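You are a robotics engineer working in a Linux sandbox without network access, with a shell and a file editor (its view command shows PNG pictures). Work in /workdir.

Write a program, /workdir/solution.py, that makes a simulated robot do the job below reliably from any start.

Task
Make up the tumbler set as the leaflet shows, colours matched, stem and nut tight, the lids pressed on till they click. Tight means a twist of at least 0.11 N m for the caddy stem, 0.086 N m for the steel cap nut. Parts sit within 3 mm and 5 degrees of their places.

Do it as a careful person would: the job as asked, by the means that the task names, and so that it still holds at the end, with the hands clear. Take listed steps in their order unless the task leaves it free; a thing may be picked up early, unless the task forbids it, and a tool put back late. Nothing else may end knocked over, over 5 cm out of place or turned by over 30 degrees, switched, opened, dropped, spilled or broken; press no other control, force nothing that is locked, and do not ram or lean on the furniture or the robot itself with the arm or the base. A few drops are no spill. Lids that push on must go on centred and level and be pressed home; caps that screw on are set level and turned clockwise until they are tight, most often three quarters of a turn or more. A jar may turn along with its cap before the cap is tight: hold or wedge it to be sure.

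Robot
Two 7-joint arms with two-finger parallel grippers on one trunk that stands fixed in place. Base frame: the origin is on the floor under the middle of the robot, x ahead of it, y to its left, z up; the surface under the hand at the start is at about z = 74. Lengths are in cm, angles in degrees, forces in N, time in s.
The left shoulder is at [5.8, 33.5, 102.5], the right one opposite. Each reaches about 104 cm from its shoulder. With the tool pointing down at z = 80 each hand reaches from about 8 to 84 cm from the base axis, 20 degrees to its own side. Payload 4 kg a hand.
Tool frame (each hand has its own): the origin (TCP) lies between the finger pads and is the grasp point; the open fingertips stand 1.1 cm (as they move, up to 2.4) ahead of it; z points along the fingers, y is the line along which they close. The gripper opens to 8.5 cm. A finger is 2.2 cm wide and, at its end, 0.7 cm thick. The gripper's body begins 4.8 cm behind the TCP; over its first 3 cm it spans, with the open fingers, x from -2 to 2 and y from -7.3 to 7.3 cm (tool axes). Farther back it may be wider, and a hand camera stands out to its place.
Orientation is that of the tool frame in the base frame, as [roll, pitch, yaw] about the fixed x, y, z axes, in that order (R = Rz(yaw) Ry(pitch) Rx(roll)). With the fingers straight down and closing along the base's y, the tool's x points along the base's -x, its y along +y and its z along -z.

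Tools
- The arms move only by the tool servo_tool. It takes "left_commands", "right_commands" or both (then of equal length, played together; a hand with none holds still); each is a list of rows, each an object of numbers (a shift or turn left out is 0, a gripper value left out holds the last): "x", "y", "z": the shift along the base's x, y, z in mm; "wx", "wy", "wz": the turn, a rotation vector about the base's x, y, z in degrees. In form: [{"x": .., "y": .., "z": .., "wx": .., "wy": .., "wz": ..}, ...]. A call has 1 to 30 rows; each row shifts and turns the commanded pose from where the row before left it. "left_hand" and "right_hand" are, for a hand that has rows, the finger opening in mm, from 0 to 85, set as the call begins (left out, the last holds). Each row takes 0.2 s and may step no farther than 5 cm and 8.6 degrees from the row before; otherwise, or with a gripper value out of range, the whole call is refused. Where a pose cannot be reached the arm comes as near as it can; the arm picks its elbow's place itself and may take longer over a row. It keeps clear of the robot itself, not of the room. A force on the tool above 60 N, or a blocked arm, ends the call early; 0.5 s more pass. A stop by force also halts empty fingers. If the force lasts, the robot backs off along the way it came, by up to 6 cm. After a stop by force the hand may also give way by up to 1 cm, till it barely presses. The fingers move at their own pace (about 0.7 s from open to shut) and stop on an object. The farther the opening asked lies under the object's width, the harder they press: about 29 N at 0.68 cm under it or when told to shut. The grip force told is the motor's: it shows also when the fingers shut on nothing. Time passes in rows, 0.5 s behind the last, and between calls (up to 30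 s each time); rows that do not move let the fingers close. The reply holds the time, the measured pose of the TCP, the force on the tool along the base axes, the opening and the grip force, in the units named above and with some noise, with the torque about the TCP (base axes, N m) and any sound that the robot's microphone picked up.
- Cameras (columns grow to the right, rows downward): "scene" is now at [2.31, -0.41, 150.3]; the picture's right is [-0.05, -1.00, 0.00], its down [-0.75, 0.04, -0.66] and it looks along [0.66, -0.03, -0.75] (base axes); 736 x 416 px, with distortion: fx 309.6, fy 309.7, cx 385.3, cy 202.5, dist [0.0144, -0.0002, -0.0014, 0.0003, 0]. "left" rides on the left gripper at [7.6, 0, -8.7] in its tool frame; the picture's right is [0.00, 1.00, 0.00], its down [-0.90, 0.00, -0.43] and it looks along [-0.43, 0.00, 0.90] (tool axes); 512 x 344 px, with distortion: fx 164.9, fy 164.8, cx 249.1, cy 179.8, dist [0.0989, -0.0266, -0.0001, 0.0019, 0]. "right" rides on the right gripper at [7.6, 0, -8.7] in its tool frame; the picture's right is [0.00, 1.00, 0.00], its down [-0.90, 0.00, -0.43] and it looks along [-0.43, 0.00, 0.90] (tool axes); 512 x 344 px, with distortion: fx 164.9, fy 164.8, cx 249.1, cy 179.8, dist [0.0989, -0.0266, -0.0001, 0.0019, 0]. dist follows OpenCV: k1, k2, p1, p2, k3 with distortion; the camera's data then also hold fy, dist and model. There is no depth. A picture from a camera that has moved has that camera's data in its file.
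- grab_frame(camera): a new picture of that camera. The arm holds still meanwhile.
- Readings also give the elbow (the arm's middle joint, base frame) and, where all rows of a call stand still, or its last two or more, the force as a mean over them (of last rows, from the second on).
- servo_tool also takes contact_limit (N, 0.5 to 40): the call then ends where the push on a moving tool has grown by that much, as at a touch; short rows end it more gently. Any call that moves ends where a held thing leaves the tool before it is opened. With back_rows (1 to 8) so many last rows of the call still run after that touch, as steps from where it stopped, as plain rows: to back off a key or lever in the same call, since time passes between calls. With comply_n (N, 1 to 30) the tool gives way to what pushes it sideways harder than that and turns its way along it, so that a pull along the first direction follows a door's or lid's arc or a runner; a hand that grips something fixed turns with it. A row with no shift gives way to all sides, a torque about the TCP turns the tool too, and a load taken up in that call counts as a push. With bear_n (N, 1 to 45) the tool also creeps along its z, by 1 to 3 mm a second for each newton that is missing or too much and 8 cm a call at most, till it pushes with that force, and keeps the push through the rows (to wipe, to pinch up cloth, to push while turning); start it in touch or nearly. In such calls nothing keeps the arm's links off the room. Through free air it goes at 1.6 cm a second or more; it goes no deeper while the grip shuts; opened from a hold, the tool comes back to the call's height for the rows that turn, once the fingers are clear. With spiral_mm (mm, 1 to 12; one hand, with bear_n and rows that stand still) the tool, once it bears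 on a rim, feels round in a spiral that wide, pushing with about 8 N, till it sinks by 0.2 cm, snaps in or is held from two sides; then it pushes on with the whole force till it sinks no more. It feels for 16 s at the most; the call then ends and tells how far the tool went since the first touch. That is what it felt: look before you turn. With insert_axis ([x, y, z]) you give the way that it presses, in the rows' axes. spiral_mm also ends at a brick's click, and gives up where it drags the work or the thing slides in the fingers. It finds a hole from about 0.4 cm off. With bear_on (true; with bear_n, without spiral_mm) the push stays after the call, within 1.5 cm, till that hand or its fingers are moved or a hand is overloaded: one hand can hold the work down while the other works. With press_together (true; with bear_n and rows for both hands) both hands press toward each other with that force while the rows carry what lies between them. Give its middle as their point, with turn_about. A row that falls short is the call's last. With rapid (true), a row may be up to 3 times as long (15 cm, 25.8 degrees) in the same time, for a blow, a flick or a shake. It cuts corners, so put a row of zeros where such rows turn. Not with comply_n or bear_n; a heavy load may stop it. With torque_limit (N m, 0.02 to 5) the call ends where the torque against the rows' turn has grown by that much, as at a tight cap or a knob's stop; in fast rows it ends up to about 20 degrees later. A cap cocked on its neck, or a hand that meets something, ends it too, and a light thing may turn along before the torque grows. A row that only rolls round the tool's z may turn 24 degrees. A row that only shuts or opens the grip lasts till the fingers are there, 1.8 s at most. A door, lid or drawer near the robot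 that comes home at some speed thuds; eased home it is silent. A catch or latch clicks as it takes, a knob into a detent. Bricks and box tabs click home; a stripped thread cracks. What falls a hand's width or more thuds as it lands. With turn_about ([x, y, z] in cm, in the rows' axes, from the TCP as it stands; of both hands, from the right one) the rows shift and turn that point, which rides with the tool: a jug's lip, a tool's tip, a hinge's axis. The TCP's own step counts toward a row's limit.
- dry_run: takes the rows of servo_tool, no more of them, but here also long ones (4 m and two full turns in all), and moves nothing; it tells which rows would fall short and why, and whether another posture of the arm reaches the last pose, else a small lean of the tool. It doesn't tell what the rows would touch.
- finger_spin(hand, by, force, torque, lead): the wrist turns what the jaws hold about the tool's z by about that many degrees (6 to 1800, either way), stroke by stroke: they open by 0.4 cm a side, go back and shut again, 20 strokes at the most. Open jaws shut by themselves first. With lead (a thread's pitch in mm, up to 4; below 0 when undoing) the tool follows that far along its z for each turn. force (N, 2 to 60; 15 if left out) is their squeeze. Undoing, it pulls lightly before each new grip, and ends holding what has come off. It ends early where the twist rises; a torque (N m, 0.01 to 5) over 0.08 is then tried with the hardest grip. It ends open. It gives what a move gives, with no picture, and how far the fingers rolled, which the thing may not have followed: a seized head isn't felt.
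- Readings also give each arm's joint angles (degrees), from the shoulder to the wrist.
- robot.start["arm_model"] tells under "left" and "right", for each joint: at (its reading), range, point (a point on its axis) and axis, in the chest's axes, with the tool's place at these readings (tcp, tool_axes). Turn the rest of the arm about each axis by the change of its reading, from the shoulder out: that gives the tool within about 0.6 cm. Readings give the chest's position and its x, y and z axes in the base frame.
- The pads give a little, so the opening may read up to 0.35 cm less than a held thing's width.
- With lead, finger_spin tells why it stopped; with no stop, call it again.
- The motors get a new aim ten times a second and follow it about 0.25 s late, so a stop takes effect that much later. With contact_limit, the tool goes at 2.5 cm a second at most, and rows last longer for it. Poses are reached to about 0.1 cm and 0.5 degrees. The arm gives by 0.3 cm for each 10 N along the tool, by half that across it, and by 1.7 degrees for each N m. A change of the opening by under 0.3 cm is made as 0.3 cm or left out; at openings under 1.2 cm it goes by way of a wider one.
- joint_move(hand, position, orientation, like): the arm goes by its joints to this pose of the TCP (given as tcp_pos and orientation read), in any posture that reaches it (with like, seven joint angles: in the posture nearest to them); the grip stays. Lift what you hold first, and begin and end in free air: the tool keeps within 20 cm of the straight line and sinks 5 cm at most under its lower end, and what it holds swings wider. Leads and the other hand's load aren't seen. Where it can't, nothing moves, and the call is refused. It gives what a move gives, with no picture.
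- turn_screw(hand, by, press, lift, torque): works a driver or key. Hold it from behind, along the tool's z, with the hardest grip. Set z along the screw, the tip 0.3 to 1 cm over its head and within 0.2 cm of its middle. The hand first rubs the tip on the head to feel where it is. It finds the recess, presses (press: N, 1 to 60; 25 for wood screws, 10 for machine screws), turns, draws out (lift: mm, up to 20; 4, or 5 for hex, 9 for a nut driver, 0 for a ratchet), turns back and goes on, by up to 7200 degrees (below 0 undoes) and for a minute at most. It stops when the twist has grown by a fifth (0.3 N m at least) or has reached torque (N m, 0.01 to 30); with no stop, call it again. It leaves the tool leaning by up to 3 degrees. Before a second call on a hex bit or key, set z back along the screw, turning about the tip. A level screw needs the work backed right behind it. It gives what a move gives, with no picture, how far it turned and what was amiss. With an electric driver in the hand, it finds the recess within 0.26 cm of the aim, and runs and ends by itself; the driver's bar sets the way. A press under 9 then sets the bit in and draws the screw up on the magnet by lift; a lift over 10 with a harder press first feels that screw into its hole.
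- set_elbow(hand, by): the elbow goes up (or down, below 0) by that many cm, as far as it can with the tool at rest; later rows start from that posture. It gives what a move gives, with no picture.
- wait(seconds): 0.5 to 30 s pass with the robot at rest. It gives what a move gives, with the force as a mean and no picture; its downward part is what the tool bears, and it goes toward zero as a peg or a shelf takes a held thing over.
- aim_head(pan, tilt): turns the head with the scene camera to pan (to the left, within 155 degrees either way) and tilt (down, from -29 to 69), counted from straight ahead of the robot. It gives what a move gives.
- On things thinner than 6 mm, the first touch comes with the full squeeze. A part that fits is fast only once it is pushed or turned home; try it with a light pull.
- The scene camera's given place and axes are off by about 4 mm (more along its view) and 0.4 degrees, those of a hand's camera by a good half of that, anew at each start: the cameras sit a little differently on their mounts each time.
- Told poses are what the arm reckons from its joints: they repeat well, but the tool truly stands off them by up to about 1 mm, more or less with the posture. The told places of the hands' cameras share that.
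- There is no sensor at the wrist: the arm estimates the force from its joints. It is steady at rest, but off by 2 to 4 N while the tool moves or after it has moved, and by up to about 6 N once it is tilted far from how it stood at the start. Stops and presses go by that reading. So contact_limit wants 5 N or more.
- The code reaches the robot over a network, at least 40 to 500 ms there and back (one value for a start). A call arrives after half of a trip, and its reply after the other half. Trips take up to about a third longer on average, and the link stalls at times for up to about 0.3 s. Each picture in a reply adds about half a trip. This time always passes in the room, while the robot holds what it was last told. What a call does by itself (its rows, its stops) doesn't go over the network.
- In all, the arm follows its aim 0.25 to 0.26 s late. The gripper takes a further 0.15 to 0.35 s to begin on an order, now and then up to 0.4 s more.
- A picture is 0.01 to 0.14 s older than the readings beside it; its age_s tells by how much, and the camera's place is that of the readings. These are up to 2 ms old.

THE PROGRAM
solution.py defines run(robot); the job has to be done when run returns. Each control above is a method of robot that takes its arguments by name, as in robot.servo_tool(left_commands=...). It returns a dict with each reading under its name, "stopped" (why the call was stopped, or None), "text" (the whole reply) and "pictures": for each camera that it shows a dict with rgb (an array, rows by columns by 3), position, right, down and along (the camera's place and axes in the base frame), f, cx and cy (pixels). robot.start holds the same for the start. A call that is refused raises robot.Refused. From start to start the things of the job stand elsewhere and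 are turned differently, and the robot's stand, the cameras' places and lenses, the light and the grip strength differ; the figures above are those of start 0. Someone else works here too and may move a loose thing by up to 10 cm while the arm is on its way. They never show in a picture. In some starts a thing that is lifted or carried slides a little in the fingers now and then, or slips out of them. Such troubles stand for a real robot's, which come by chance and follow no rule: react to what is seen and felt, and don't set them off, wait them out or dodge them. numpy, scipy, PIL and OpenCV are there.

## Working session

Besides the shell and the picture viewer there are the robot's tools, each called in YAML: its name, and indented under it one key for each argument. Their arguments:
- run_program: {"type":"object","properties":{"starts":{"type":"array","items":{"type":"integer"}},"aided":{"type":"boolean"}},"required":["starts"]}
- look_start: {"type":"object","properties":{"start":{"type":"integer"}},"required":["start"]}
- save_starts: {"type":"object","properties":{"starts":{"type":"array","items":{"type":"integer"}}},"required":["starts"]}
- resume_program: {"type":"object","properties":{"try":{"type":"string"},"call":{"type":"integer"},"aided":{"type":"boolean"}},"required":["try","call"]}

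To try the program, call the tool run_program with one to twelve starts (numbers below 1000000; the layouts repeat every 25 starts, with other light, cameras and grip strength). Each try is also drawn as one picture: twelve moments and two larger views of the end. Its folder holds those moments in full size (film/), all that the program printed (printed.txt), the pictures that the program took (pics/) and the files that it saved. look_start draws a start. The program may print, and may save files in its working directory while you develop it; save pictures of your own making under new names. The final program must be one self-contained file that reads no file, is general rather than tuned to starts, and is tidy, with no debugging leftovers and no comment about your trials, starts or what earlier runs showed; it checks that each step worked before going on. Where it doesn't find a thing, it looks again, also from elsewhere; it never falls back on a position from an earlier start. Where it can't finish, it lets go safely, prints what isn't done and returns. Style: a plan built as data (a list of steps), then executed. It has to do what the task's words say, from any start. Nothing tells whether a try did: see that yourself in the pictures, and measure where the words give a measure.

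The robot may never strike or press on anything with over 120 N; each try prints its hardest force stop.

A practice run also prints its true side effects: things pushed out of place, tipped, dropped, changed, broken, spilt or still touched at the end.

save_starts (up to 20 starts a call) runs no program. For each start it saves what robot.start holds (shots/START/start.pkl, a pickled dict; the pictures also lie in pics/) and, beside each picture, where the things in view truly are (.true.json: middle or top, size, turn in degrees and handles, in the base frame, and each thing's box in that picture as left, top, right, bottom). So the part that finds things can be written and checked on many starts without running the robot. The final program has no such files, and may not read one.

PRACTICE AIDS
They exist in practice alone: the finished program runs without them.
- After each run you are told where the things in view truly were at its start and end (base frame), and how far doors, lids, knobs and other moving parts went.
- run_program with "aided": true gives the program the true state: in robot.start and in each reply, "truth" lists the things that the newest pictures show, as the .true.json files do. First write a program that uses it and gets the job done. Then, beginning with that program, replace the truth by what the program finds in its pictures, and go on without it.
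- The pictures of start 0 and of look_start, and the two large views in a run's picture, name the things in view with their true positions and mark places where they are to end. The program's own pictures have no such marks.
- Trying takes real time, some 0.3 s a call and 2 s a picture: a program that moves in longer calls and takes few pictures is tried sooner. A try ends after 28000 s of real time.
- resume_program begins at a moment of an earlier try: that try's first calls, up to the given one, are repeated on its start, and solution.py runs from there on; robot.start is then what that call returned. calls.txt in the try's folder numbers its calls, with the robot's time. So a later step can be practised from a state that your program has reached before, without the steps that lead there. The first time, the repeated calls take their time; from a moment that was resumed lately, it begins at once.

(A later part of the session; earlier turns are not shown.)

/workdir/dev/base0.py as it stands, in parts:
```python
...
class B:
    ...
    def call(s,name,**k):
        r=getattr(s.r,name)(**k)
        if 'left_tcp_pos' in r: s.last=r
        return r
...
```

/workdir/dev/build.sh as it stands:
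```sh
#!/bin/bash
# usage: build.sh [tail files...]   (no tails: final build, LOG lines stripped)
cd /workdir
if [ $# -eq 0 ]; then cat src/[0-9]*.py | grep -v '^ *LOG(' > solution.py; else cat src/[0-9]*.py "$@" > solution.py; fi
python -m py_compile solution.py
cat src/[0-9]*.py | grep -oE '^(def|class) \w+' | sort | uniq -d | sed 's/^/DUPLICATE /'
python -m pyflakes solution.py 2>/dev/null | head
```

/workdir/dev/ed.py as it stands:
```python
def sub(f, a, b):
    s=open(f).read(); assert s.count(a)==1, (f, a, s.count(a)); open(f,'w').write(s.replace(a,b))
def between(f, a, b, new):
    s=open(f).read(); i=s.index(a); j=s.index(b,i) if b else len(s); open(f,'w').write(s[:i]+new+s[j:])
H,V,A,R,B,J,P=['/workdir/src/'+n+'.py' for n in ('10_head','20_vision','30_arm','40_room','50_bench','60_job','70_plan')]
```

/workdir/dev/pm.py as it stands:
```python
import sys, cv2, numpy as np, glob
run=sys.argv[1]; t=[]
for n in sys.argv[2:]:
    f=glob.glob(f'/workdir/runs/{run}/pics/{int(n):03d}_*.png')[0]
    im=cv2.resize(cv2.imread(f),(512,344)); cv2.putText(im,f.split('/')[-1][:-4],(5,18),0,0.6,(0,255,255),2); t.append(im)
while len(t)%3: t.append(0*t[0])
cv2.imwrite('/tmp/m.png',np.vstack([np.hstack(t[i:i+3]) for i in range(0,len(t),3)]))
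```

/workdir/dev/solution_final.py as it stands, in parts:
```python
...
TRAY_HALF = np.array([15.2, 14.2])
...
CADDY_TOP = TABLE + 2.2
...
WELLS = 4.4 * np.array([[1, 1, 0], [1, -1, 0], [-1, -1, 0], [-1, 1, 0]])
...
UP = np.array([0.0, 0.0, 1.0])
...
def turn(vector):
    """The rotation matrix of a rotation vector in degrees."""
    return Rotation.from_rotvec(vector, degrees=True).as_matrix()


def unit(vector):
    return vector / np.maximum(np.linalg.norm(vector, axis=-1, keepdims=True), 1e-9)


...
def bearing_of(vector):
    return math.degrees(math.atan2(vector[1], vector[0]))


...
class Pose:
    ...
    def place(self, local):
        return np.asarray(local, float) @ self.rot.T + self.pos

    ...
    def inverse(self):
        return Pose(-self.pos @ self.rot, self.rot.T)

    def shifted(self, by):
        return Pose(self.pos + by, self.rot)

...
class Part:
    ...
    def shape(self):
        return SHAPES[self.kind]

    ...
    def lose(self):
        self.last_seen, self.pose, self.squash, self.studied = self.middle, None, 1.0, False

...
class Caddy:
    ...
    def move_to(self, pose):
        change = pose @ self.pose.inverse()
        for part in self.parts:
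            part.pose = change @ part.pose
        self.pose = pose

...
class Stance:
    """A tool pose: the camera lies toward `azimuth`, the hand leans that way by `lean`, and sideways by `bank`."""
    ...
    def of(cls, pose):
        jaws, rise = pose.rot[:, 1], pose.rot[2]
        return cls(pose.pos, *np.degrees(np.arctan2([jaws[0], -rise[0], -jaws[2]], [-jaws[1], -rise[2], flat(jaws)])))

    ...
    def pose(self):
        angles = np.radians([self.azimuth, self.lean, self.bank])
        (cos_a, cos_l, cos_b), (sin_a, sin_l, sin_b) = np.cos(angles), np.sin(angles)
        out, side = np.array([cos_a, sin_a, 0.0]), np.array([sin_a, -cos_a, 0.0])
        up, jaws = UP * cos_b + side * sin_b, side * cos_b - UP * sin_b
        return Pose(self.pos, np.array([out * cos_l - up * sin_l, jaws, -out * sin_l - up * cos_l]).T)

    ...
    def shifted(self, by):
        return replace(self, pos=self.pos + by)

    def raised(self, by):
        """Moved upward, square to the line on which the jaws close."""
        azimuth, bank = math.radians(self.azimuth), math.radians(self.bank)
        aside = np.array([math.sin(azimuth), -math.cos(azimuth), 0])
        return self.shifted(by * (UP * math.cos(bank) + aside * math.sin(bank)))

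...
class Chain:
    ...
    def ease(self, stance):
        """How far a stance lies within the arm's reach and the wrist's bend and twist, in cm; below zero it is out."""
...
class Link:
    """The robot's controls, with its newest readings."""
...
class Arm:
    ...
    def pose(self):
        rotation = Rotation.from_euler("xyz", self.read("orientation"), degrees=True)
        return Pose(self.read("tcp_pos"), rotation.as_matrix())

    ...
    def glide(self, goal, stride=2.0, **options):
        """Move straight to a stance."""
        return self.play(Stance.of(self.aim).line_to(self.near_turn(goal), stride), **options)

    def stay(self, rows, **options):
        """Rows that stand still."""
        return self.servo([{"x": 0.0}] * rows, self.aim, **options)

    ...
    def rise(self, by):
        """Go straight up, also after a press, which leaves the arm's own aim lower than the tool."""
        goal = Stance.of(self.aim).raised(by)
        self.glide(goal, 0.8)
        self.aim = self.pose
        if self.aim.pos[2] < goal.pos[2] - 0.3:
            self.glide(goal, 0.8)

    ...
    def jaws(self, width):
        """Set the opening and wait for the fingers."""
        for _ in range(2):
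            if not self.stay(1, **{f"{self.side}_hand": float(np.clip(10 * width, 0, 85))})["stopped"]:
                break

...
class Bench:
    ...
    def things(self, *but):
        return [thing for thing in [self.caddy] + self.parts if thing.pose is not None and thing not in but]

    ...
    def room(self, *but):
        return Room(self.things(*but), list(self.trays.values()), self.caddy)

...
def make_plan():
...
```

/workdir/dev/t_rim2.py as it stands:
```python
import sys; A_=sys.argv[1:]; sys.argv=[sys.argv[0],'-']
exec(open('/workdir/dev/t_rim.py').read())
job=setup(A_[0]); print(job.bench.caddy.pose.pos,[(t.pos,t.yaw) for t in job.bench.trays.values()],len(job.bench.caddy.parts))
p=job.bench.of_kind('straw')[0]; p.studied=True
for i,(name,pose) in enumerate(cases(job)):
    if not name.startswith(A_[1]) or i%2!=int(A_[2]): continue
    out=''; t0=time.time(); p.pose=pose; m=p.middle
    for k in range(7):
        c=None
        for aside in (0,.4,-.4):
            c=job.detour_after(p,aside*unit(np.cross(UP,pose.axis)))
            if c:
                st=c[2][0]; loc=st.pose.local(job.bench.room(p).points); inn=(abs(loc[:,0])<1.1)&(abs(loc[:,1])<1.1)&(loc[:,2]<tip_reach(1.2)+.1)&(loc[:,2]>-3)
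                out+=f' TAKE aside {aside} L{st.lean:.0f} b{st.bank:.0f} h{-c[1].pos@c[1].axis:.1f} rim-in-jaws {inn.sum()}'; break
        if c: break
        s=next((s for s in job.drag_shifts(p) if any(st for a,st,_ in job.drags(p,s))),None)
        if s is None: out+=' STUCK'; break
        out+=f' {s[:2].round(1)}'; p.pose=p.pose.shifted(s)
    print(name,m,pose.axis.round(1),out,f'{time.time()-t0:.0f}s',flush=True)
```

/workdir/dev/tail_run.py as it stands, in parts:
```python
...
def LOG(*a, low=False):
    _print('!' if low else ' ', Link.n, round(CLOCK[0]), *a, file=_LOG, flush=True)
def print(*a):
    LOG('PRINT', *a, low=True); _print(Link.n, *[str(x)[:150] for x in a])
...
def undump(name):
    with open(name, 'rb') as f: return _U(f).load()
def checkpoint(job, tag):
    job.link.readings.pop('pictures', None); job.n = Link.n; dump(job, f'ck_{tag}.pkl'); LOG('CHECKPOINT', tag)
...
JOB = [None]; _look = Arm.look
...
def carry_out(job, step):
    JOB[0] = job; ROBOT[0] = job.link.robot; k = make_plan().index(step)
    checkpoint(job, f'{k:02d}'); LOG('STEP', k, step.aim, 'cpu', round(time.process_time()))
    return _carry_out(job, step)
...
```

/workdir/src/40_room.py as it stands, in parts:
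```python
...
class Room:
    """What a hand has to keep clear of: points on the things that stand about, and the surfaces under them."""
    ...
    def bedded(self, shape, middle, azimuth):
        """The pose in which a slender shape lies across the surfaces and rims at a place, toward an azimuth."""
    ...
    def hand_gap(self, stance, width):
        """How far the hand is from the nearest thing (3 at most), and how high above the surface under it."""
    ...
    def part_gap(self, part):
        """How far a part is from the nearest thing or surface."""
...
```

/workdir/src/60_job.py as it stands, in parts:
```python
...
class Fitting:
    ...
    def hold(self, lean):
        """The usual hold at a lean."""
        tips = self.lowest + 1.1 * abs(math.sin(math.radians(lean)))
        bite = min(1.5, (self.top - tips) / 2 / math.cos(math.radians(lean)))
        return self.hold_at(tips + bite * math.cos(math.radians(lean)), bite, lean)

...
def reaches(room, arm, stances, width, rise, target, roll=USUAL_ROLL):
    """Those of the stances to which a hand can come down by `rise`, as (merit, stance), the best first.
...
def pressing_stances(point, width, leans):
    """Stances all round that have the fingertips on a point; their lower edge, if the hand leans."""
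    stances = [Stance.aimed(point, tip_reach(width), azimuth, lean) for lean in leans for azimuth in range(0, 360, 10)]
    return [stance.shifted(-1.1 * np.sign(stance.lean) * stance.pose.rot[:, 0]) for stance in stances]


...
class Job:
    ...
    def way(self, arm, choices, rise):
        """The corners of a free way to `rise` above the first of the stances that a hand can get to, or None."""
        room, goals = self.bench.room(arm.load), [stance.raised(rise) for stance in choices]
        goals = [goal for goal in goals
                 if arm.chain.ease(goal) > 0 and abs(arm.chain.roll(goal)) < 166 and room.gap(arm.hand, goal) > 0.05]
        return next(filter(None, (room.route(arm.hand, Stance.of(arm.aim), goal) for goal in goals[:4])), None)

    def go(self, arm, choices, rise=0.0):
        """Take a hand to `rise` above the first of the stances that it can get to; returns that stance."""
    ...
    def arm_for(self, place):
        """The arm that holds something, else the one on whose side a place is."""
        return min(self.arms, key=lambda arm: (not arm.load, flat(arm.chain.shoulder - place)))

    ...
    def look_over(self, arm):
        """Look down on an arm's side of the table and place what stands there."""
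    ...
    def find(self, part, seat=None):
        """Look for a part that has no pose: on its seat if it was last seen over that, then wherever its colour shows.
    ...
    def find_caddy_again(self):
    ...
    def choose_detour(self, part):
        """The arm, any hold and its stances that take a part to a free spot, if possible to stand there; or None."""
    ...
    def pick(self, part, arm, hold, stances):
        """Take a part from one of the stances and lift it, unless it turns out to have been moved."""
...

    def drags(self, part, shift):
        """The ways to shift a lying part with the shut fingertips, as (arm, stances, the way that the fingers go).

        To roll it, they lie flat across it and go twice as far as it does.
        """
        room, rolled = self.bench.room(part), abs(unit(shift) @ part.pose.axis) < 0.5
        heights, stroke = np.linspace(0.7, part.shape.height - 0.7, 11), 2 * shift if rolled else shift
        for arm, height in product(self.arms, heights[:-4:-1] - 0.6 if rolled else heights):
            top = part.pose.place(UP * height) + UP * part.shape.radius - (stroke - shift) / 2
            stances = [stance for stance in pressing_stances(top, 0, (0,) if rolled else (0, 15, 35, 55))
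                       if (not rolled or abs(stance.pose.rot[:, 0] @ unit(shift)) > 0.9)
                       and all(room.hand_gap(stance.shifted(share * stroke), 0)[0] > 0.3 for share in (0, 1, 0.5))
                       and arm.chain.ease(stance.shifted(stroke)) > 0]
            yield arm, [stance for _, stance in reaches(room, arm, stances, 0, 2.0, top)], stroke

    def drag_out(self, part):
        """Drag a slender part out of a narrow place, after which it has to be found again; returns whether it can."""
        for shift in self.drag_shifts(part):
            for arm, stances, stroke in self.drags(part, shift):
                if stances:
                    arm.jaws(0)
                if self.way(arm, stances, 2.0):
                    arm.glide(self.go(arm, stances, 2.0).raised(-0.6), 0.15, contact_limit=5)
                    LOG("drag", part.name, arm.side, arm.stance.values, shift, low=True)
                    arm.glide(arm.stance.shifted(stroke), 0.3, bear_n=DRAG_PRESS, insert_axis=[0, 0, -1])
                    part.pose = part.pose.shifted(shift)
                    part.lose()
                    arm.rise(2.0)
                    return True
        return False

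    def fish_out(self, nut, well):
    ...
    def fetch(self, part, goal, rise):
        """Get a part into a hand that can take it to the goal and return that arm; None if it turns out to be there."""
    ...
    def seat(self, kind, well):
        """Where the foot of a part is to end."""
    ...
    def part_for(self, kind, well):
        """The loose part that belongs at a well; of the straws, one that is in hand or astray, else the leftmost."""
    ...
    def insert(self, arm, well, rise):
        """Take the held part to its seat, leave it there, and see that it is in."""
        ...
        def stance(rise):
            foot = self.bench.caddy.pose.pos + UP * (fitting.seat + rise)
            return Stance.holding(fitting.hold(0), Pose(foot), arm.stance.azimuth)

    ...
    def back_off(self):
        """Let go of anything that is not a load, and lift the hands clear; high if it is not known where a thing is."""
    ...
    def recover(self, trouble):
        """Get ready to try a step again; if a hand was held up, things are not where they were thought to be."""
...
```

```bash
cd /workdir && paste <(grep grab runs/074_start141/calls.txt | awk '{print $1}') <(ls runs/074_start141/pics | grep png | grep -v '^000' | sort -n) | awk '$1>805 && $1<860' | tr '\n' ';'; echo; sed -n 826,840p runs/074_start141/calls.txt
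cat > dev/e_rim.py <<'E'

def lay_at_rim(job, well, side, wall, io, s, d, off=0.95):
    """dev only: take a straw and let it go just above a place against a rim."""
    b = job.bench; part = job.part_for('straw', well)
    for _ in range(3):
        job.pick(part, *job.choose_detour(part)); arm = next((a for a in job.arms if a.load), None)
        if arm: break
    tray = b.trays[side]; inner = -1 if side == 'left' else 1; room = b.room(part)
    pt, along, out = dict(inner=([0, inner * TRAY_HALF[1], 0], [1, 0, 0], [0, inner, 0]), near=([-TRAY_HALF[0], 0, 0], [0, inner, 0], [-1, 0, 0]),
                          outer=([0, -inner * TRAY_HALF[1], 0], [1, 0, 0], [0, -inner, 0]))[wall]
    m = tray.place(np.array(pt) + s * np.array(along) + io * off * np.array(out)); pose = room.bedded(part.shape, m, bearing_of(tray.rot @ np.array(along) * d))
    level = turn(UP * bearing_of(pose.axis)) @ turn([0, pose.tilt, 0])
    stances = [Stance.of(Pose(pose.pos, level @ turn(UP * spin)) @ arm.hold.inverse()) for spin in (0, 180, 10, -10, 170, 190)]
    for h in np.arange(0, 4, 0.15):
        ok = [t.raised(h) for t in stances if abs(t.lean) < 85 and abs(t.bank) < 31 and arm.chain.ease(t.raised(h)) > 0 and min(room.hand_gap(t.raised(h), 2.0)) > 0.2]
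        if ok and job.way(arm, ok, 2.0): break
    else:
        return LOG('NO LAY', low=True)
    st = job.go(arm, ok, 2.0); arm.glide(st, 0.2, contact_limit=5)
    part.pose = arm.pose @ arm.hold; arm.load = None
    LOG('DROP', side, wall, io, part.middle, part.pose.axis, round(h, 2), low=True)
    part.lose(); arm.jaws(2.0); arm.stay(8); job.recover(None)

def synth(robot):
    ROBOT[0] = robot; job = undump('/workdir/runs/075_start141/ck_01.pkl'); JOB[0] = job; Link.n = 833
    job.link.readings.update(robot.start); b = job.bench
    b.caddy.move_to(Pose(np.array([58.0, -5.05, CADDY_TOP]), b.caddy.pose.rot))
    for step in make_plan()[1:23]:
        if step.action is Job.fit:
            kind, well = (step.arguments + (None,))[:2]; part = job.part_for(kind, well)
            part.pose = Pose(job.seat(kind, well)); b.caddy.parts.append(part)
    for a in job.arms: a.aim = a.pose
    part = job.part_for('straw', 1); part.pose = Pose(job.arms[1].pose.pos - UP * 13); part.lose()
    job.recover(None); job.find_caddy_again()
    return job

CASES = {2: ('right', 'inner', -1, -4, -1), 3: ('right', 'near', -1, 0, -1)}
def run(robot):
    job = synth(robot)
    for step in make_plan()[23:]:
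        well = step.arguments[-1] if step.arguments else None
        if well in CASES:
            checkpoint(job, f'pre{well}')
            try: lay_at_rim(job, well, *CASES[well])
            except Trouble as e: LOG('drop trouble', e, low=True); job.back_off()
        if not carry_out(job, step): print('gave up'); return
    print('done')
E
bash dev/build.sh dev/tail_run.py dev/e_rim.py; grep -n "def part_for" -A10 src/60_job.py;  grep -n "def seat" -A10 src/60_job.py; cat dev/lg.sh
```

```text
807	869_left.png;816	879_left.png;825	888_right.png;830	893_right.png;837	900_right.png;841	904_right.png;844	907_right.png;847	911_right.png;851	915_right.png;854	918_right.png;858	922_right.png;
826 1501.2 s servo_tool
827 1503.2 s servo_tool
828 1504.7 s servo_tool
829 1506.2 s servo_tool
830 1506.4 s grab_frame
831 1509.0 s servo_tool
832 1512.6 s servo_tool
833 1519.6 s servo_tool
834 1521.3 s servo_tool
835 1522.8 s set_elbow
836 1524.3 s servo_tool
837 1524.5 s grab_frame
838 1526.9 s servo_tool
839 1528.4 s servo_tool
840 1530.3 s servo_tool
830:    def part_for(self, kind, well):
831-        """The loose part that belongs at a well; of the straws, one that is in hand or astray, else the leftmost."""
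832-        bench = self.bench
833-        if kind != "straw":
834-            return bench.part(kind, None if well is None else bench.caddy.colours[well])
835-        straws = [straw for straw in bench.of_kind(kind) if straw not in bench.caddy.parts]
836-        return max(straws, key=lambda straw: (any(arm.load is straw for arm in self.arms),
837-                                              straw.studied or straw in bench.lost(),
838-                                              straw.pose.pos[1] if straw.pose else -math.inf))
839-
840-    def measure_fitted(self, view, part, spread):
820:    def seat(self, kind, well):
821-        """Where the foot of a part is to end."""
822-        fitting, caddy = FITTINGS[kind], self.bench.caddy
823-        if fitting.base in SNUG:
824-            base = self.fitted(fitting.base, well)
825-            middle = base.pose.place(UP * (fitting.seat + fitting.depth - FITTINGS[base.kind].seat))
826-        else:
827-            middle = caddy.pose.pos if well is None else caddy.pose.place(WELLS[well])
828-        return np.r_[middle[:2], CADDY_TOP + fitting.seat]
829-
830-    def part_for(self, kind, well):
#!/bin/bash
# usage: lg.sh RUN_startK first last [width]
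awk -v a=$2 -v b=$3 '{n=($1=="!")?$2:$1} n>=a && n<=b' /workdir/runs/$1/log.txt | sed 's/     \. / /; s/  */ /g' | cut -c1-${4:-150}
```

resume_program:
  try: "074_start141"
  call: 833
  aided: true

```text
start 141: the program ran to its end; ended at 2514 s after 384 calls; force stops 0; side effects: none; picture: runs/076_start141/film.png
truly, at the start (base frame, cm): tumbler caddy middle [67.6, -5.0, 75.6], turned -90.0 degrees; teal silicone boot middle [61.6, 35.0, 75.9], turned -86.0 degrees; teal tumbler middle [68.4, 20.5, 79.3], turned -90.0 degrees; steel straw middle [76.5, -22.4, 81.7], turned -93.0 degrees; orange silicone boot middle [53.5, 34.7, 75.9], turned 78.0 degrees; orange tumbler middle [76.1, 20.5, 79.3], turned -90.0 degrees; steel straw middle [76.2, -27.6, 81.7], turned -93.0 degrees; green silicone boot middle [60.9, 17.5, 75.9], turned -90.0 degrees; green tumbler middle [54.4, 26.4, 79.3], turned -57.0 degrees; steel straw middle [75.9, -32.8, 81.7], turned -93.0 degrees; purple silicone boot middle [53.3, 13.1, 75.9], turned 49.0 degrees; purple tumbler middle [74.4, 30.1, 79.3], turned -104.0 degrees; steel straw middle [75.6, -38.0, 81.7], turned -93.0 degrees; round caddy grip middle [70.1, -50.8, 74.9], turned -180.0 degrees; teal tumbler lid middle [60.5, -35.9, 75.4], turned 174.0 degrees; orange tumbler lid middle [64.5, -22.8, 75.4], turned -162.0 degrees
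truly, at the end (base frame, cm): tumbler caddy middle [58.0, -5.1, 75.6], turned -90.0 degrees; teal silicone boot middle [53.6, -0.6, 76.5], turned 152.0 degrees; teal tumbler middle [53.6, -0.6, 80.3], turned -119.0 degrees; steel straw middle [62.4, -0.7, 83.2], turned -137.0 degrees; orange silicone boot middle [53.6, -9.5, 76.5], turned 102.0 degrees; orange tumbler middle [53.6, -9.4, 80.3], turned -105.0 degrees; steel straw middle [62.5, -9.4, 83.2], turned -56.0 degrees; green silicone boot middle [62.5, -9.5, 76.5], turned -78.0 degrees; green tumbler middle [62.5, -9.5, 80.3], turned 34.0 degrees; steel straw middle [53.5, -9.4, 83.2], turned -36.0 degrees; purple silicone boot middle [62.4, -0.7, 76.5], turned 45.0 degrees; purple tumbler middle [62.4, -0.6, 80.3], turned -153.0 degrees; steel straw middle [53.6, -0.5, 83.2], turned -88.0 degrees; round caddy grip middle [58.0, -5.1, 92.0], turned -129.0 degrees; teal tumbler lid middle [53.6, -0.6, 85.3], turned -165.0 degrees; orange tumbler lid middle [53.6, -9.4, 85.3], turned -35.0 degrees
1217 done
```

```bash
cd /workdir; d=$(ls -td runs/* | head -1); echo $d; grep '^!\|STEP\|CHECK' $d/log.txt | sed 's/  */ /g' | cut -c1-190 | grep -v "truth" | tail -90
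```

```text
runs/076_start141
 837 1524 CHECKPOINT 23
 837 1524 STEP 23 put the far right straw in cpu 1
! 851 1550 study straw [ 63.31 -13.94 75.25] [ 61.88 -17.71 74.41] [-1. 0.07 0.01] 0.91 383 3
! 864 1587 study straw [ 61.88 -17.71 75.25] [ 61.86 -17.74 74.44] [-1. 0.06 0.04] 0.72 761 6
! 868 1628 drag straw right [ 68.2 -17.64 77.25 -89.87 14.9 -0.1 ] [-4.99 0.3 0. ]
! 888 1668 study straw [ 56.87 -17.44 75.25] [ 60.73 -18.39 75. ] [-1. 0.06 -0.01] 1.02 381 3
! 899 1700 study straw [ 60.73 -18.39 75.25] [ 60.76 -18.39 75.12] [-1. 0.06 0.02] 0.83 760 6
! 905 1741 drag straw left [ 54.9 -18.9 77.83 -110. -0. -0. ] [ 0.09 1.6 -0. ]
! 922 1776 study straw [ 60.85 -16.79 75.25] [ 60.9 -17.55 74.52] [-1. 0.06 0.02] 0.92 383 3
! 934 1810 study straw [ 60.9 -17.55 75.25] [ 60.87 -17.77 74.52] [-0.99 0.1 0.02] 0.78 766 6
! 941 1863 drag straw left [ 54.73 -16.73 77.71 -140.02 14.8 -0.29] [-4.98 0.5 0. ]
! 958 1898 study straw [ 55.9 -17.27 75.25] [ 56.37 -17.06 74.52] [-1. 0.07 0.02] 0.87 357 3
! 971 1932 study straw [ 56.37 -17.06 75.25] [ 56.36 -17.1 74.52] [-1. 0.06 0.02] 0.88 736 6
! 978 1978 drag straw left [ 58.49 -17.48 77.36 -150.26 35.4 0.08] [-2.99 0.19 0. ]
! 995 2014 study straw [ 53.37 -16.91 75.25] [ 54.24 -16.94 74.29] [-1. 0.07 0.04] 0.99 384 3
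! 1008 2050 study straw [ 54.24 -16.94 75.25] [ 54.24 -16.95 74.52] [-1. 0.06 0.02] 0.92 763 6
! 1017 2076 grip straw right [ 47.69 -16.54 76.88 -3.35 -28.36 -0. ] 1.12 30.8
! 1025 2093 foot [0.57 0.1 0.01] 62
! 1027 2095 foot [-0. 0.05 0. ] 62
! 1031 2103 lower straw 9.97
! 1035 2106 foot [0.14 0.05 0. ] 62
! 1040 2116 lower straw 10.01
! 1044 2119 foot [0.14 0.09 0. ] 63
! 1049 2129 lower straw 10.04
! 1053 2132 foot [0.09 0.07 0. ] 63
 1061 2149 CHECKPOINT pre2
! 1067 2166 sight straw [ 0.14 -0.66 0. ] 0.2 0.87
! 1074 2176 load straw 1.0 16 [ 0.03 -0.02 0. ] 0.18
! 1075 2179 NO LAY
 1075 2179 CHECKPOINT 24
 1075 2179 STEP 24 put the near right straw in cpu 182
! 1080 2195 put down straw [58. 16.78 74.6 ] -89 [ 55.95 17.45 77. -20. -48.71 0. ]
! 1103 2242 study straw [57.99 16.86 75.25] [57.98 16.44 74.87] [-0.94 0.34 0.04] 1.08 381 3
! 1115 2272 study straw [57.98 16.44 75.25] [58.03 16.61 75.12] [-0.95 0.32 0.02] 1.1 763 6
! 1126 2309 grip straw right [ 51.98 18.64 77.43 -18.57 -28.82 0. ] 1.16 30.7
! 1127 2309 load straw 0.51 97 [0.27 0.06 0.05] 87.98
! 1139 2332 foot [0.43 0.12 0.01] 61
! 1141 2334 foot [-0.24 0.02 0. ] 60
 1148 2350 CHECKPOINT pre3
! 1160 2382 load straw 0.94 16 [ 0.01 -0. 0. ] 0.76
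! 1162 2389 . servo r [61.95, -36.48, 87.95] F [-0.8, -0.6, -1.9] w 0.0 24.2 stopped in row 10 (right hand): the held thing left the tool; the commanded pose is now the measured one
! 1162 2389 drop trouble the straw slipped out of the fingers
 1164 2391 CHECKPOINT 25
 1164 2391 STEP 25 put the near left straw in cpu 211
! 1178 2415 study straw [ 61.87 -36.67 75.25] [ 65.7 -37.94 81.7 ] [0. 0. 1.] 0.77 403 3
! 1188 2442 study straw [ 65.7 -37.94 75.25] [ 65.7 -37.94 81.7 ] [ 0. -0. 1.] 0.76 808 6
! 1198 2472 grip straw right [ 65.54 -37.79 88.26 126.98 19.38 0.23] 1.12 30.5
! 1207 2491 foot [-0.1 0.1 0. ] 20
 1215 2508 CHECKPOINT 26
 1215 2508 STEP 26 take the hands away cpu 234
! 1217 2514 PRINT done
```

```bash
cd /workdir; bash dev/lg.sh 076_start141 864 925 200 | grep -v "servo [lr] \[\|set_e\|route" | cut -c1-200 | head -60; ls runs/076_start141/pics | grep png | sort -n | head -40 | tr '\n' ' '
```

```text
 864 1587 straw [ 61.86 -17.74 74.44] [-1. 0.06 0.04] 0.55 761 0.57 0.32 True
 864 1587 straw [ 61.83 -18.13 74.52] [-1. 0.08 0.02] 0.65 762 0.28 0.22 True
 864 1587 straw [ 61.79 -18.15 74.52] [ 1. -0.06 0.02] 0.65 781 0.03 0.22 True
 864 1587 straw [ 61.8 -17.92 74.7 ] [-1. 0.03 0.08] 0.48 761 0.42 0.3 True
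 864 1587 straw [ 61.82 -18.2 74.52] [-1. 0.05 0.02] 0.64 764 0.12 0.2 True
 864 1587 straw [ 61.8 -18.13 74.52] [ 1. -0.05 0.02] 0.67 781 0.02 0.23 True
 864 1587 straw [ 61.83 -17.76 74.48] [-1. 0.06 0.05] 0.53 761 0.56 0.32 True
 864 1587 straw [ 61.84 -18.14 74.52] [-1. 0.07 0.02] 0.64 762 0.27 0.22 True
 864 1587 straw [ 61.78 -18.15 74.52] [ 1. -0.06 0.02] 0.66 781 0.03 0.22 True
 864 1587 straw [ 61.63 -18.15 74.59] [-1. 0.07 0.06] 0.52 760 0.36 0.21 True
 864 1587 straw [ 61.82 -18.13 74.52] [-1. 0.08 0.02] 0.65 762 0.28 0.22 True
 864 1587 straw [ 61.72 -18.16 74.52] [ 1. -0.07 0.02] 0.67 781 0.03 0.21 True
 864 1587 straw [ 61.64 -18.15 74.58] [-1. 0.07 0.06] 0.53 760 0.36 0.21 True
 864 1587 straw [ 61.82 -18.13 74.52] [-1. 0.08 0.02] 0.65 762 0.28 0.22 True
 864 1587 straw [ 61.72 -18.16 74.52] [ 1. -0.07 0.02] 0.67 781 0.03 0.21 True
 864 1587 straw [ 61.81 -17.99 74.76] [-1. 0.09 0.01] 0.59 764 0.51 0.3 True
 864 1587 straw [ 61.81 -18.12 74.52] [-1. 0.08 0.02] 0.66 762 0.32 0.22 True
 864 1587 straw [ 61.77 -18.18 74.52] [ 1. -0.07 0.02] 0.66 781 0.02 0.2 True
 864 1587 straw [ 61.96 -17.98 75.33] [-0.99 0.09 -0.1 ] 0.55 765 0.51 0.28 True
 864 1587 straw [ 62.01 -18.39 75.29] [ 0.99 -0.09 0.12] 0.55 785 0.03 0.19 True
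 864 1587 straw [ 61.8 -17.99 74.77] [-1. 0.09 0.01] 0.59 762 0.51 0.3 True
 864 1587 straw [ 61.81 -18.12 74.52] [-1. 0.08 0.02] 0.66 762 0.32 0.22 True
 864 1587 straw [ 61.77 -18.18 74.52] [ 1. -0.07 0.02] 0.66 781 0.02 0.21 True
 864 1587 straw [ 61.91 -17.97 75.33] [-0.99 0.09 -0.1 ] 0.56 765 0.52 0.28 True
 864 1587 straw [ 62.02 -18.39 75.29] [ 0.99 -0.09 0.12] 0.55 785 0.03 0.19 True
! 864 1587 study straw [ 61.88 -17.71 75.25] [ 61.86 -17.74 74.44] [-1. 0.06 0.04] 0.72 761 6
! 864 1587 truth [62.4, -0.7, 83.2] 0
! 864 1587 truth [61.8, -17.7, 74.5] 89
! 864 1587 truth [75.9, -33.0, 81.7] 0
! 864 1587 truth [75.6, -38.2, 81.7] 0
 865 1619 servo r {'right_hand': 0.0} [63.73, -18.78, 83.31] F [-0.7, -0.1, -2.1] w 0.0 25.0 
 868 1628 servo r {'contact_limit': 5} [68.2, -17.64, 77.25] F [0.5, -0.2, 0.0] w 0.0 24.9 stopped in row 18 (right hand): touch
! 868 1628 drag straw right [ 68.2 -17.64 77.25 -89.87 14.9 -0.1 ] [-4.99 0.3 0. ]
 869 1632 servo r {'bear_n': 6.0, 'insert_axis': [0, 0, -1]} [63.71, -17.46, 76.49] F [5.9, -0.4, 6.4] w 0.0 24.8 
 880 1654 servo r {'right_hand': 85.0} [52.44, -18.64, 92.39] F [-0.9, -1.1, -1.0] w 8.52 0.0 
 888 1668 straw [ 60.75 -18.39 74.99] [-1. 0.06 -0.01] 0.75 381 0.67 0.36 True
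 888 1668 straw [ 60.81 -18.4 75.12] [-1. 0.06 0.02] 0.76 380 0.61 0.36 True
 888 1668 straw [ 60.82 -18.41 75.12] [ 1. -0.09 0.02] 0.65 390 0.01 0.39 True
 888 1668 straw [ 60.75 -18.39 74.99] [-1. 0.06 -0.01] 0.75 381 0.67 0.36 True
 888 1668 straw [ 60.82 -18.4 75.12] [-1. 0.06 0.02] 0.76 380 0.61 0.36 True
 888 1668 straw [ 60.83 -18.42 75.12] [ 1. -0.09 0.02] 0.65 390 0.01 0.39 True
 888 1668 straw [ 60.73 -18.39 75. ] [-1. 0.06 -0.01] 0.76 381 0.67 0.36 True
 888 1668 straw [ 60.81 -18.4 75.12] [-1. 0.06 0.02] 0.76 380 0.61 0.36 True
 888 1668 straw [ 60.82 -18.42 75.12] [ 1. -0.09 0.02] 0.65 390 0.01 0.39 True
 888 1668 straw [55.53 -0.21 84.04] [ 0.45 -0.23 0.87] 0.2 40 0.07 0.18 True
 888 1668 straw [58.07 -1.81 88.91] [-0.49 0.35 -0.8 ] 0.66 95 0.0 0.25 True
 888 1668 straw [56.29 -8.56 81.51] [ 0.47 -0.63 0.61] 0.33 274 0.0 0.31 True
 888 1668 straw [ 56.44 -17.87 81.84] [-0.06 0.06 1. ] 0.16 403 0.01 0.2 True
 888 1668 straw [ 56.11 -17.88 81.1 ] [0. 0. 1.] 0.2 406 0.0 0.23 True
 888 1668 straw [ 56.73 -18.13 81.1 ] [-0. -0. -1.] 0.22 374 0.12 0.2 False
! 888 1668 study straw [ 56.87 -17.44 75.25] [ 60.73 -18.39 75. ] [-1. 0.06 -0.01] 1.02 381 3
 899 1700 straw [ 60.78 -18.37 74.44] [-1. 0.06 0.06] 0.54 762 0.65 0.31 False
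 899 1700 straw [ 60.76 -18.39 75.12] [-1. 0.06 0.02] 0.65 760 0.57 0.33 True
 899 1700 straw [ 60.92 -18.43 75.12] [ 1. -0.09 0.02] 0.59 769 0.01 0.37 True
 899 1700 straw [ 60.81 -18.35 74.38] [-1. 0.06 0.06] 0.52 762 0.66 0.31 False
 899 1700 straw [ 60.77 -18.68 74.52] [-1. 0.07 0.02] 0.69 760 0.29 0.2 False
 899 1700 straw [ 60.67 -18.71 74.52] [ 1. -0.06 0.02] 0.68 773 0.03 0.19 False
 899 1700 straw [ 60.84 -18.31 74.34] [-1. 0.07 0.04] 0.57 761 0.63 0.31 False
 899 1700 straw [ 60.77 -18.67 74.52] [-1. 0.07 0.02] 0.68 760 0.29 0.2 False
 899 1700 straw [ 60.67 -18.71 74.52] [ 1. -0.07 0.02] 0.68 773 0.03 0.19 False
901_right.png 904_right.png 908_right.png 911_right.png 916_right.png 922_right.png 925_right.png 929_right.png 943_right.png 947_right.png 950_right.png 954_right.png 958_right.png 961_right.png 965_right.png 979_right.png 982_right.png 985_right.png 989_right.png 994_right.png 997_right.png 1001_right.png 1016_right.png 1019_right.png 1022_right.png 1026_right.png 1031_right.png 1034_right.png 1039_right.png 1054_right.png 1057_right.png 1060_right.png 1064_right.png 1069_right.png 1072_right.png 1077_right.png 1083_right.png 1088_right.png 1093_right.png 1095_right.png 
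```

```bash
cd /workdir && cp dev/solution_074.py solution.py && python dev/lint.py; grep 'study straw\|truth.* 89\|truth.* 8[0-9]$\|truth.* 9[0-9]$\|drag straw\|bear_n.: 6' runs/076_start141/log.txt | sed 's/  */ /g' | cut -c1-170 | head -36; python dev/pm.py 076_start141 904 929 943 947 958 965 979 982 1001
```

```text
unused run
2929 lines; over 120: 0 over 125: 0 max 120
[]
! 851 1550 study straw [ 63.31 -13.94 75.25] [ 61.88 -17.71 74.41] [-1. 0.07 0.01] 0.91 383 3
! 864 1587 study straw [ 61.88 -17.71 75.25] [ 61.86 -17.74 74.44] [-1. 0.06 0.04] 0.72 761 6
! 864 1587 truth [61.8, -17.7, 74.5] 89
! 868 1628 drag straw right [ 68.2 -17.64 77.25 -89.87 14.9 -0.1 ] [-4.99 0.3 0. ]
 869 1632 . servo r {'bear_n': 6.0, 'insert_axis': [0, 0, -1]} [63.71, -17.46, 76.49] F [5.9, -0.4, 6.4] w 0.0 24.8 
! 888 1668 study straw [ 56.87 -17.44 75.25] [ 60.73 -18.39 75. ] [-1. 0.06 -0.01] 1.02 381 3
! 899 1700 study straw [ 60.73 -18.39 75.25] [ 60.76 -18.39 75.12] [-1. 0.06 0.02] 0.83 760 6
! 899 1700 truth [60.8, -18.2, 74.5] 89
! 905 1741 drag straw left [ 54.9 -18.9 77.83 -110. -0. -0. ] [ 0.09 1.6 -0. ]
 906 1744 . servo l {'bear_n': 6.0, 'insert_axis': [0, 0, -1]} [55.14, -15.84, 77.5] F [0.8, -3.6, 5.2] w 0.0 20.8 
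! 922 1776 study straw [ 60.85 -16.79 75.25] [ 60.9 -17.55 74.52] [-1. 0.06 0.02] 0.92 383 3
! 934 1810 study straw [ 60.9 -17.55 75.25] [ 60.87 -17.77 74.52] [-0.99 0.1 0.02] 0.78 766 6
! 934 1810 truth [60.8, -17.5, 74.5] 89
! 941 1863 drag straw left [ 54.73 -16.73 77.71 -140.02 14.8 -0.29] [-4.98 0.5 0. ]
 942 1867 . servo l {'bear_n': 6.0, 'insert_axis': [0, 0, -1]} [50.05, -16.19, 77.69] F [4.1, -0.7, 5.3] w 0.0 24.9 
! 958 1898 study straw [ 55.9 -17.27 75.25] [ 56.37 -17.06 74.52] [-1. 0.07 0.02] 0.87 357 3
! 971 1932 study straw [ 56.37 -17.06 75.25] [ 56.36 -17.1 74.52] [-1. 0.06 0.02] 0.88 736 6
! 971 1932 truth [56.3, -17.0, 74.5] 89
! 978 1978 drag straw left [ 58.49 -17.48 77.36 -150.26 35.4 0.08] [-2.99 0.19 0. ]
 979 1981 . servo l {'bear_n': 6.0, 'insert_axis': [0, 0, -1]} [55.71, -17.3, 77.38] F [3.8, -1.0, 4.4] w 0.0 21.1 
! 995 2014 study straw [ 53.37 -16.91 75.25] [ 54.24 -16.94 74.29] [-1. 0.07 0.04] 0.99 384 3
! 1008 2050 study straw [ 54.24 -16.94 75.25] [ 54.24 -16.95 74.52] [-1. 0.06 0.02] 0.92 763 6
! 1008 2050 truth [54.2, -16.9, 74.5] 89
! 1103 2242 study straw [57.99 16.86 75.25] [57.98 16.44 74.87] [-0.94 0.34 0.04] 1.08 381 3
! 1115 2272 study straw [57.98 16.44 75.25] [58.03 16.61 75.12] [-0.95 0.32 0.02] 1.1 763 6
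! 1115 2272 truth [58.0, 16.5, 75.1] 89
! 1178 2415 study straw [ 61.87 -36.67 75.25] [ 65.7 -37.94 81.7 ] [0. 0. 1.] 0.77 403 3
! 1188 2442 study straw [ 65.7 -37.94 75.25] [ 65.7 -37.94 81.7 ] [ 0. -0. 1.] 0.76 808 6
```

View /tmp/m.png

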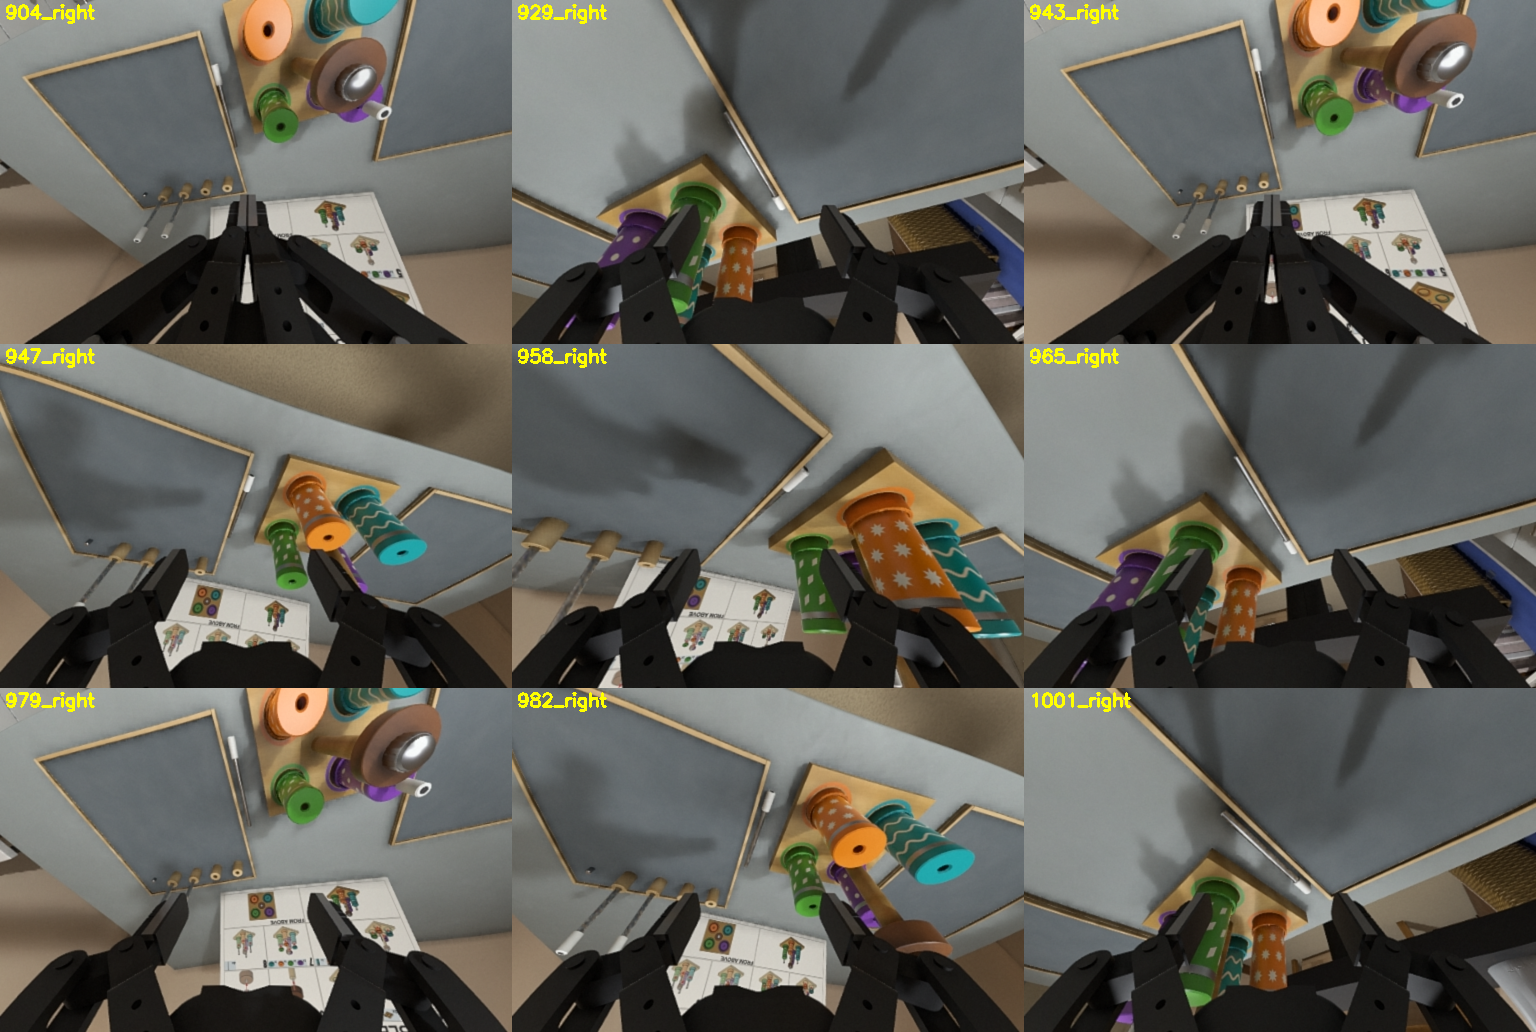

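save_starts:
  starts: [141]

```text
shots/141: start.pkl, pics/000_scene.true.json, pics/000_right.true.json, pics/000_left.true.json
```

```bash
cd /workdir && cat > /tmp/e.py <<'E'
import sys; sys.path.insert(0,'/workdir/dev')
from ed import *
between(J,'    def drags(self, part, shift):','    def drag_out(','''    def drags(self, part, shift):
        """The ways to shift a lying part with the shut fingertips, as (arm, stances, the way that the fingers go).

        They lie across it, if possible where it is thickest. To roll it, they lie flat and go twice as far as it does.
        """
        def lie_across(stance):
            along_x, along_y = abs(part.pose.axis @ stance.pose.rot[:, :2])
            return along_x < 0.4 if rolled else along_y < 0.8 or stance.lean == 0

        room, rolled = self.bench.room(part), abs(unit(shift) @ part.pose.axis) < 0.5
        radius, *ends = max(part.shape.sections)
        heights = np.mean(ends) + np.array([0, -0.3, 0.3]) * np.ptp(ends)
        if not rolled:
            heights = np.r_[heights, np.linspace(0.7, part.shape.height - 0.7, 11)]
        stroke, leans = (2 * shift, (0,)) if rolled else (shift, (0, 15, 35, 55))
        for height, arm in product(heights, self.arms):
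            top = part.pose.place(UP * height) + UP * radius - (stroke - shift) / 2
            stances = [stance for stance in pressing_stances(top, 0, leans) if lie_across(stance)
                       and all(room.hand_gap(stance.shifted(share * stroke), 0)[0] > 0.3 for share in (0, 1, 0.5))
                       and arm.chain.ease(stance.shifted(stroke)) > 0]
            yield arm, [stance for _, stance in reaches(room, arm, stances, 0, 2.0, top)], stroke

''')
sub(J,'''                    arm.rise(2.0)
                    return True
''','''                    arm.rise(2.0)
                    self.look_over(self.arm_for(part.last_seen))  # the tray may have been pushed along
                    return True
''')
E
python /tmp/e.py
cat > dev/e_rim2.py <<'E'

def lay_at_rim(job, part, io, rnd, off=0.95):
    """dev only: take a straw and let it go just above a place against a rim."""
    b = job.bench
    for _ in range(4):
        arm = next((a for a in job.arms if a.load), None)
        if arm: break
        if part.pose is None: job.find(part)
        job.pick(part, *job.choose_detour(part))
    room = b.room(part); things = Room(b.things(part), [], b.caddy)
    for wall, s, d in product(rnd.permutation(['inner', 'inner', 'near']), (-5, -2, 1, 4), rnd.permutation([1, -1])):
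        tray, inner = b.trays['right'], 1
        pt, along, out = dict(inner=([0, inner * TRAY_HALF[1], 0], [1, 0, 0], [0, inner, 0]), near=([-TRAY_HALF[0], 0, 0], [0, inner, 0], [-1, 0, 0]))[wall]
        m = tray.place(np.array(pt) + s * np.array(along) + io * off * np.array(out)); pose = room.bedded(part.shape, m, bearing_of(tray.rot @ np.array(along) * d))
        if things.part_gap(replace(part, pose=pose.shifted(UP * 0.5))) < 0.4: continue
        level = turn(UP * bearing_of(pose.axis)) @ turn([0, pose.tilt, 0])
        stances = [Stance.of(Pose(pose.pos, level @ turn(UP * spin)) @ arm.hold.inverse()) for spin in (0, 180, 10, -10, 170, 190)]
        for h in np.arange(0, 3, 0.15):
            ok = [t.raised(h) for t in stances if abs(t.lean) < 85 and abs(t.bank) < 31 and arm.chain.ease(t.raised(h)) > 0 and min(room.hand_gap(t.raised(h), 2.0)) > 0.3 and min(room.hand_gap(t.raised(h), 1.2)) > 0.3]
            if ok: break
        if ok and job.way(arm, ok, 2.0): break
    else:
        LOG('NO LAY', low=True); return False
    st = job.go(arm, ok, 2.0); arm.glide(st, 0.2, contact_limit=5)
    part.pose = arm.pose @ arm.hold; arm.load = None
    LOG('DROP', wall, io, part.middle, part.pose.axis, round(h, 2), low=True)
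    part.lose(); arm.jaws(2.0); arm.stay(8); job.recover(None); return True

def got(job, part):
    goal = job.bench.caddy.pose.place(WELLS[2]); arm = job.fetch(part, goal, 11.5); print('GOT IT', arm.side)

def run(robot):
    job, plan = Job(robot), make_plan(); rnd = np.random.default_rng(3 + int(100 * robot.start['left_tcp_pos'][0]))
    if not carry_out(job, plan[0]): return
    part = job.part_for('straw', 0)
    for io in (-1, 1):
        try:
            if not lay_at_rim(job, part, io, rnd): continue
        except Trouble as e: LOG('drop trouble', e, low=True); job.back_off()
        for k in range(2):
            try:
                if k: job.recover(None)
                got(job, part); break
            except Trouble as e: print(e)
        else: return
        if Link.n > 330: return
E
export OMP_NUM_THREADS=1 OPENBLAS_NUM_THREADS=1; timeout 130 python dev/t_rim2.py 066_start160 right 0 > /tmp/a0 2>&1 & timeout 130 python dev/t_rim2.py 066_start174 "right near" 1 > /tmp/a1 2>&1; wait; cat /tmp/a0 /tmp/a1
```

```text
[57.67 -1.22 76.2 ] [(array([64.4 , 28.8 , 75.25]), 0.0), (array([ 64.4 , -28.8 ,  75.25]), 0.0)] 15
right inner out s-5 d1 [ 59.4  -13.7   74.53] [1. 0. 0.]  [-5. -0.] [-3. -0.] TAKE aside 0 L1 b0 h1.6 rim-in-jaws 0 39s
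right inner out s4 d1 [ 68.4  -13.7   74.53] [1. 0. 0.]  [-5. -0.] [-5. -0.] [-5. -0.] [-3. -0.] TAKE aside 0 L1 b0 h1.6 rim-in-jaws 0 84s
[58.08 -1.17 76.2 ] [(array([64.4 , 28.8 , 75.25]), 0.0), (array([ 65.6 , -27.6 ,  75.25]), 0.0)] 15
right near out s-5 d-1 [ 49.5  -32.6   74.53] [ 0. -1.  0.]  [ 0. -5.] TAKE aside 0 L-49 b0 h14.7 rim-in-jaws 0 18s
right near out s4 d-1 [ 49.5  -23.6   74.53] [ 0. -1.  0.]  [ 0. -5.] [ 0. -5.] [ 0. -5.] TAKE aside 0 L1 b0 h12.4 rim-in-jaws 0 58s
right near in  s-5 d-1 [ 51.3  -32.6   75.13] [ 0. -1.  0.]  [1.6 0. ] TAKE aside 0 L1 b0 h7.0 rim-in-jaws 0 8s
right near in  s4 d-1 [ 51.3  -23.6   75.13] [ 0. -1.  0.]  [1.6 0. ] TAKE aside 0 L1 b0 h7.0 rim-in-jaws 0 9s
```

```bash
cd /workdir && bash dev/build.sh dev/tail_run.py dev/e_rim2.py
```

```text
(no output)
```

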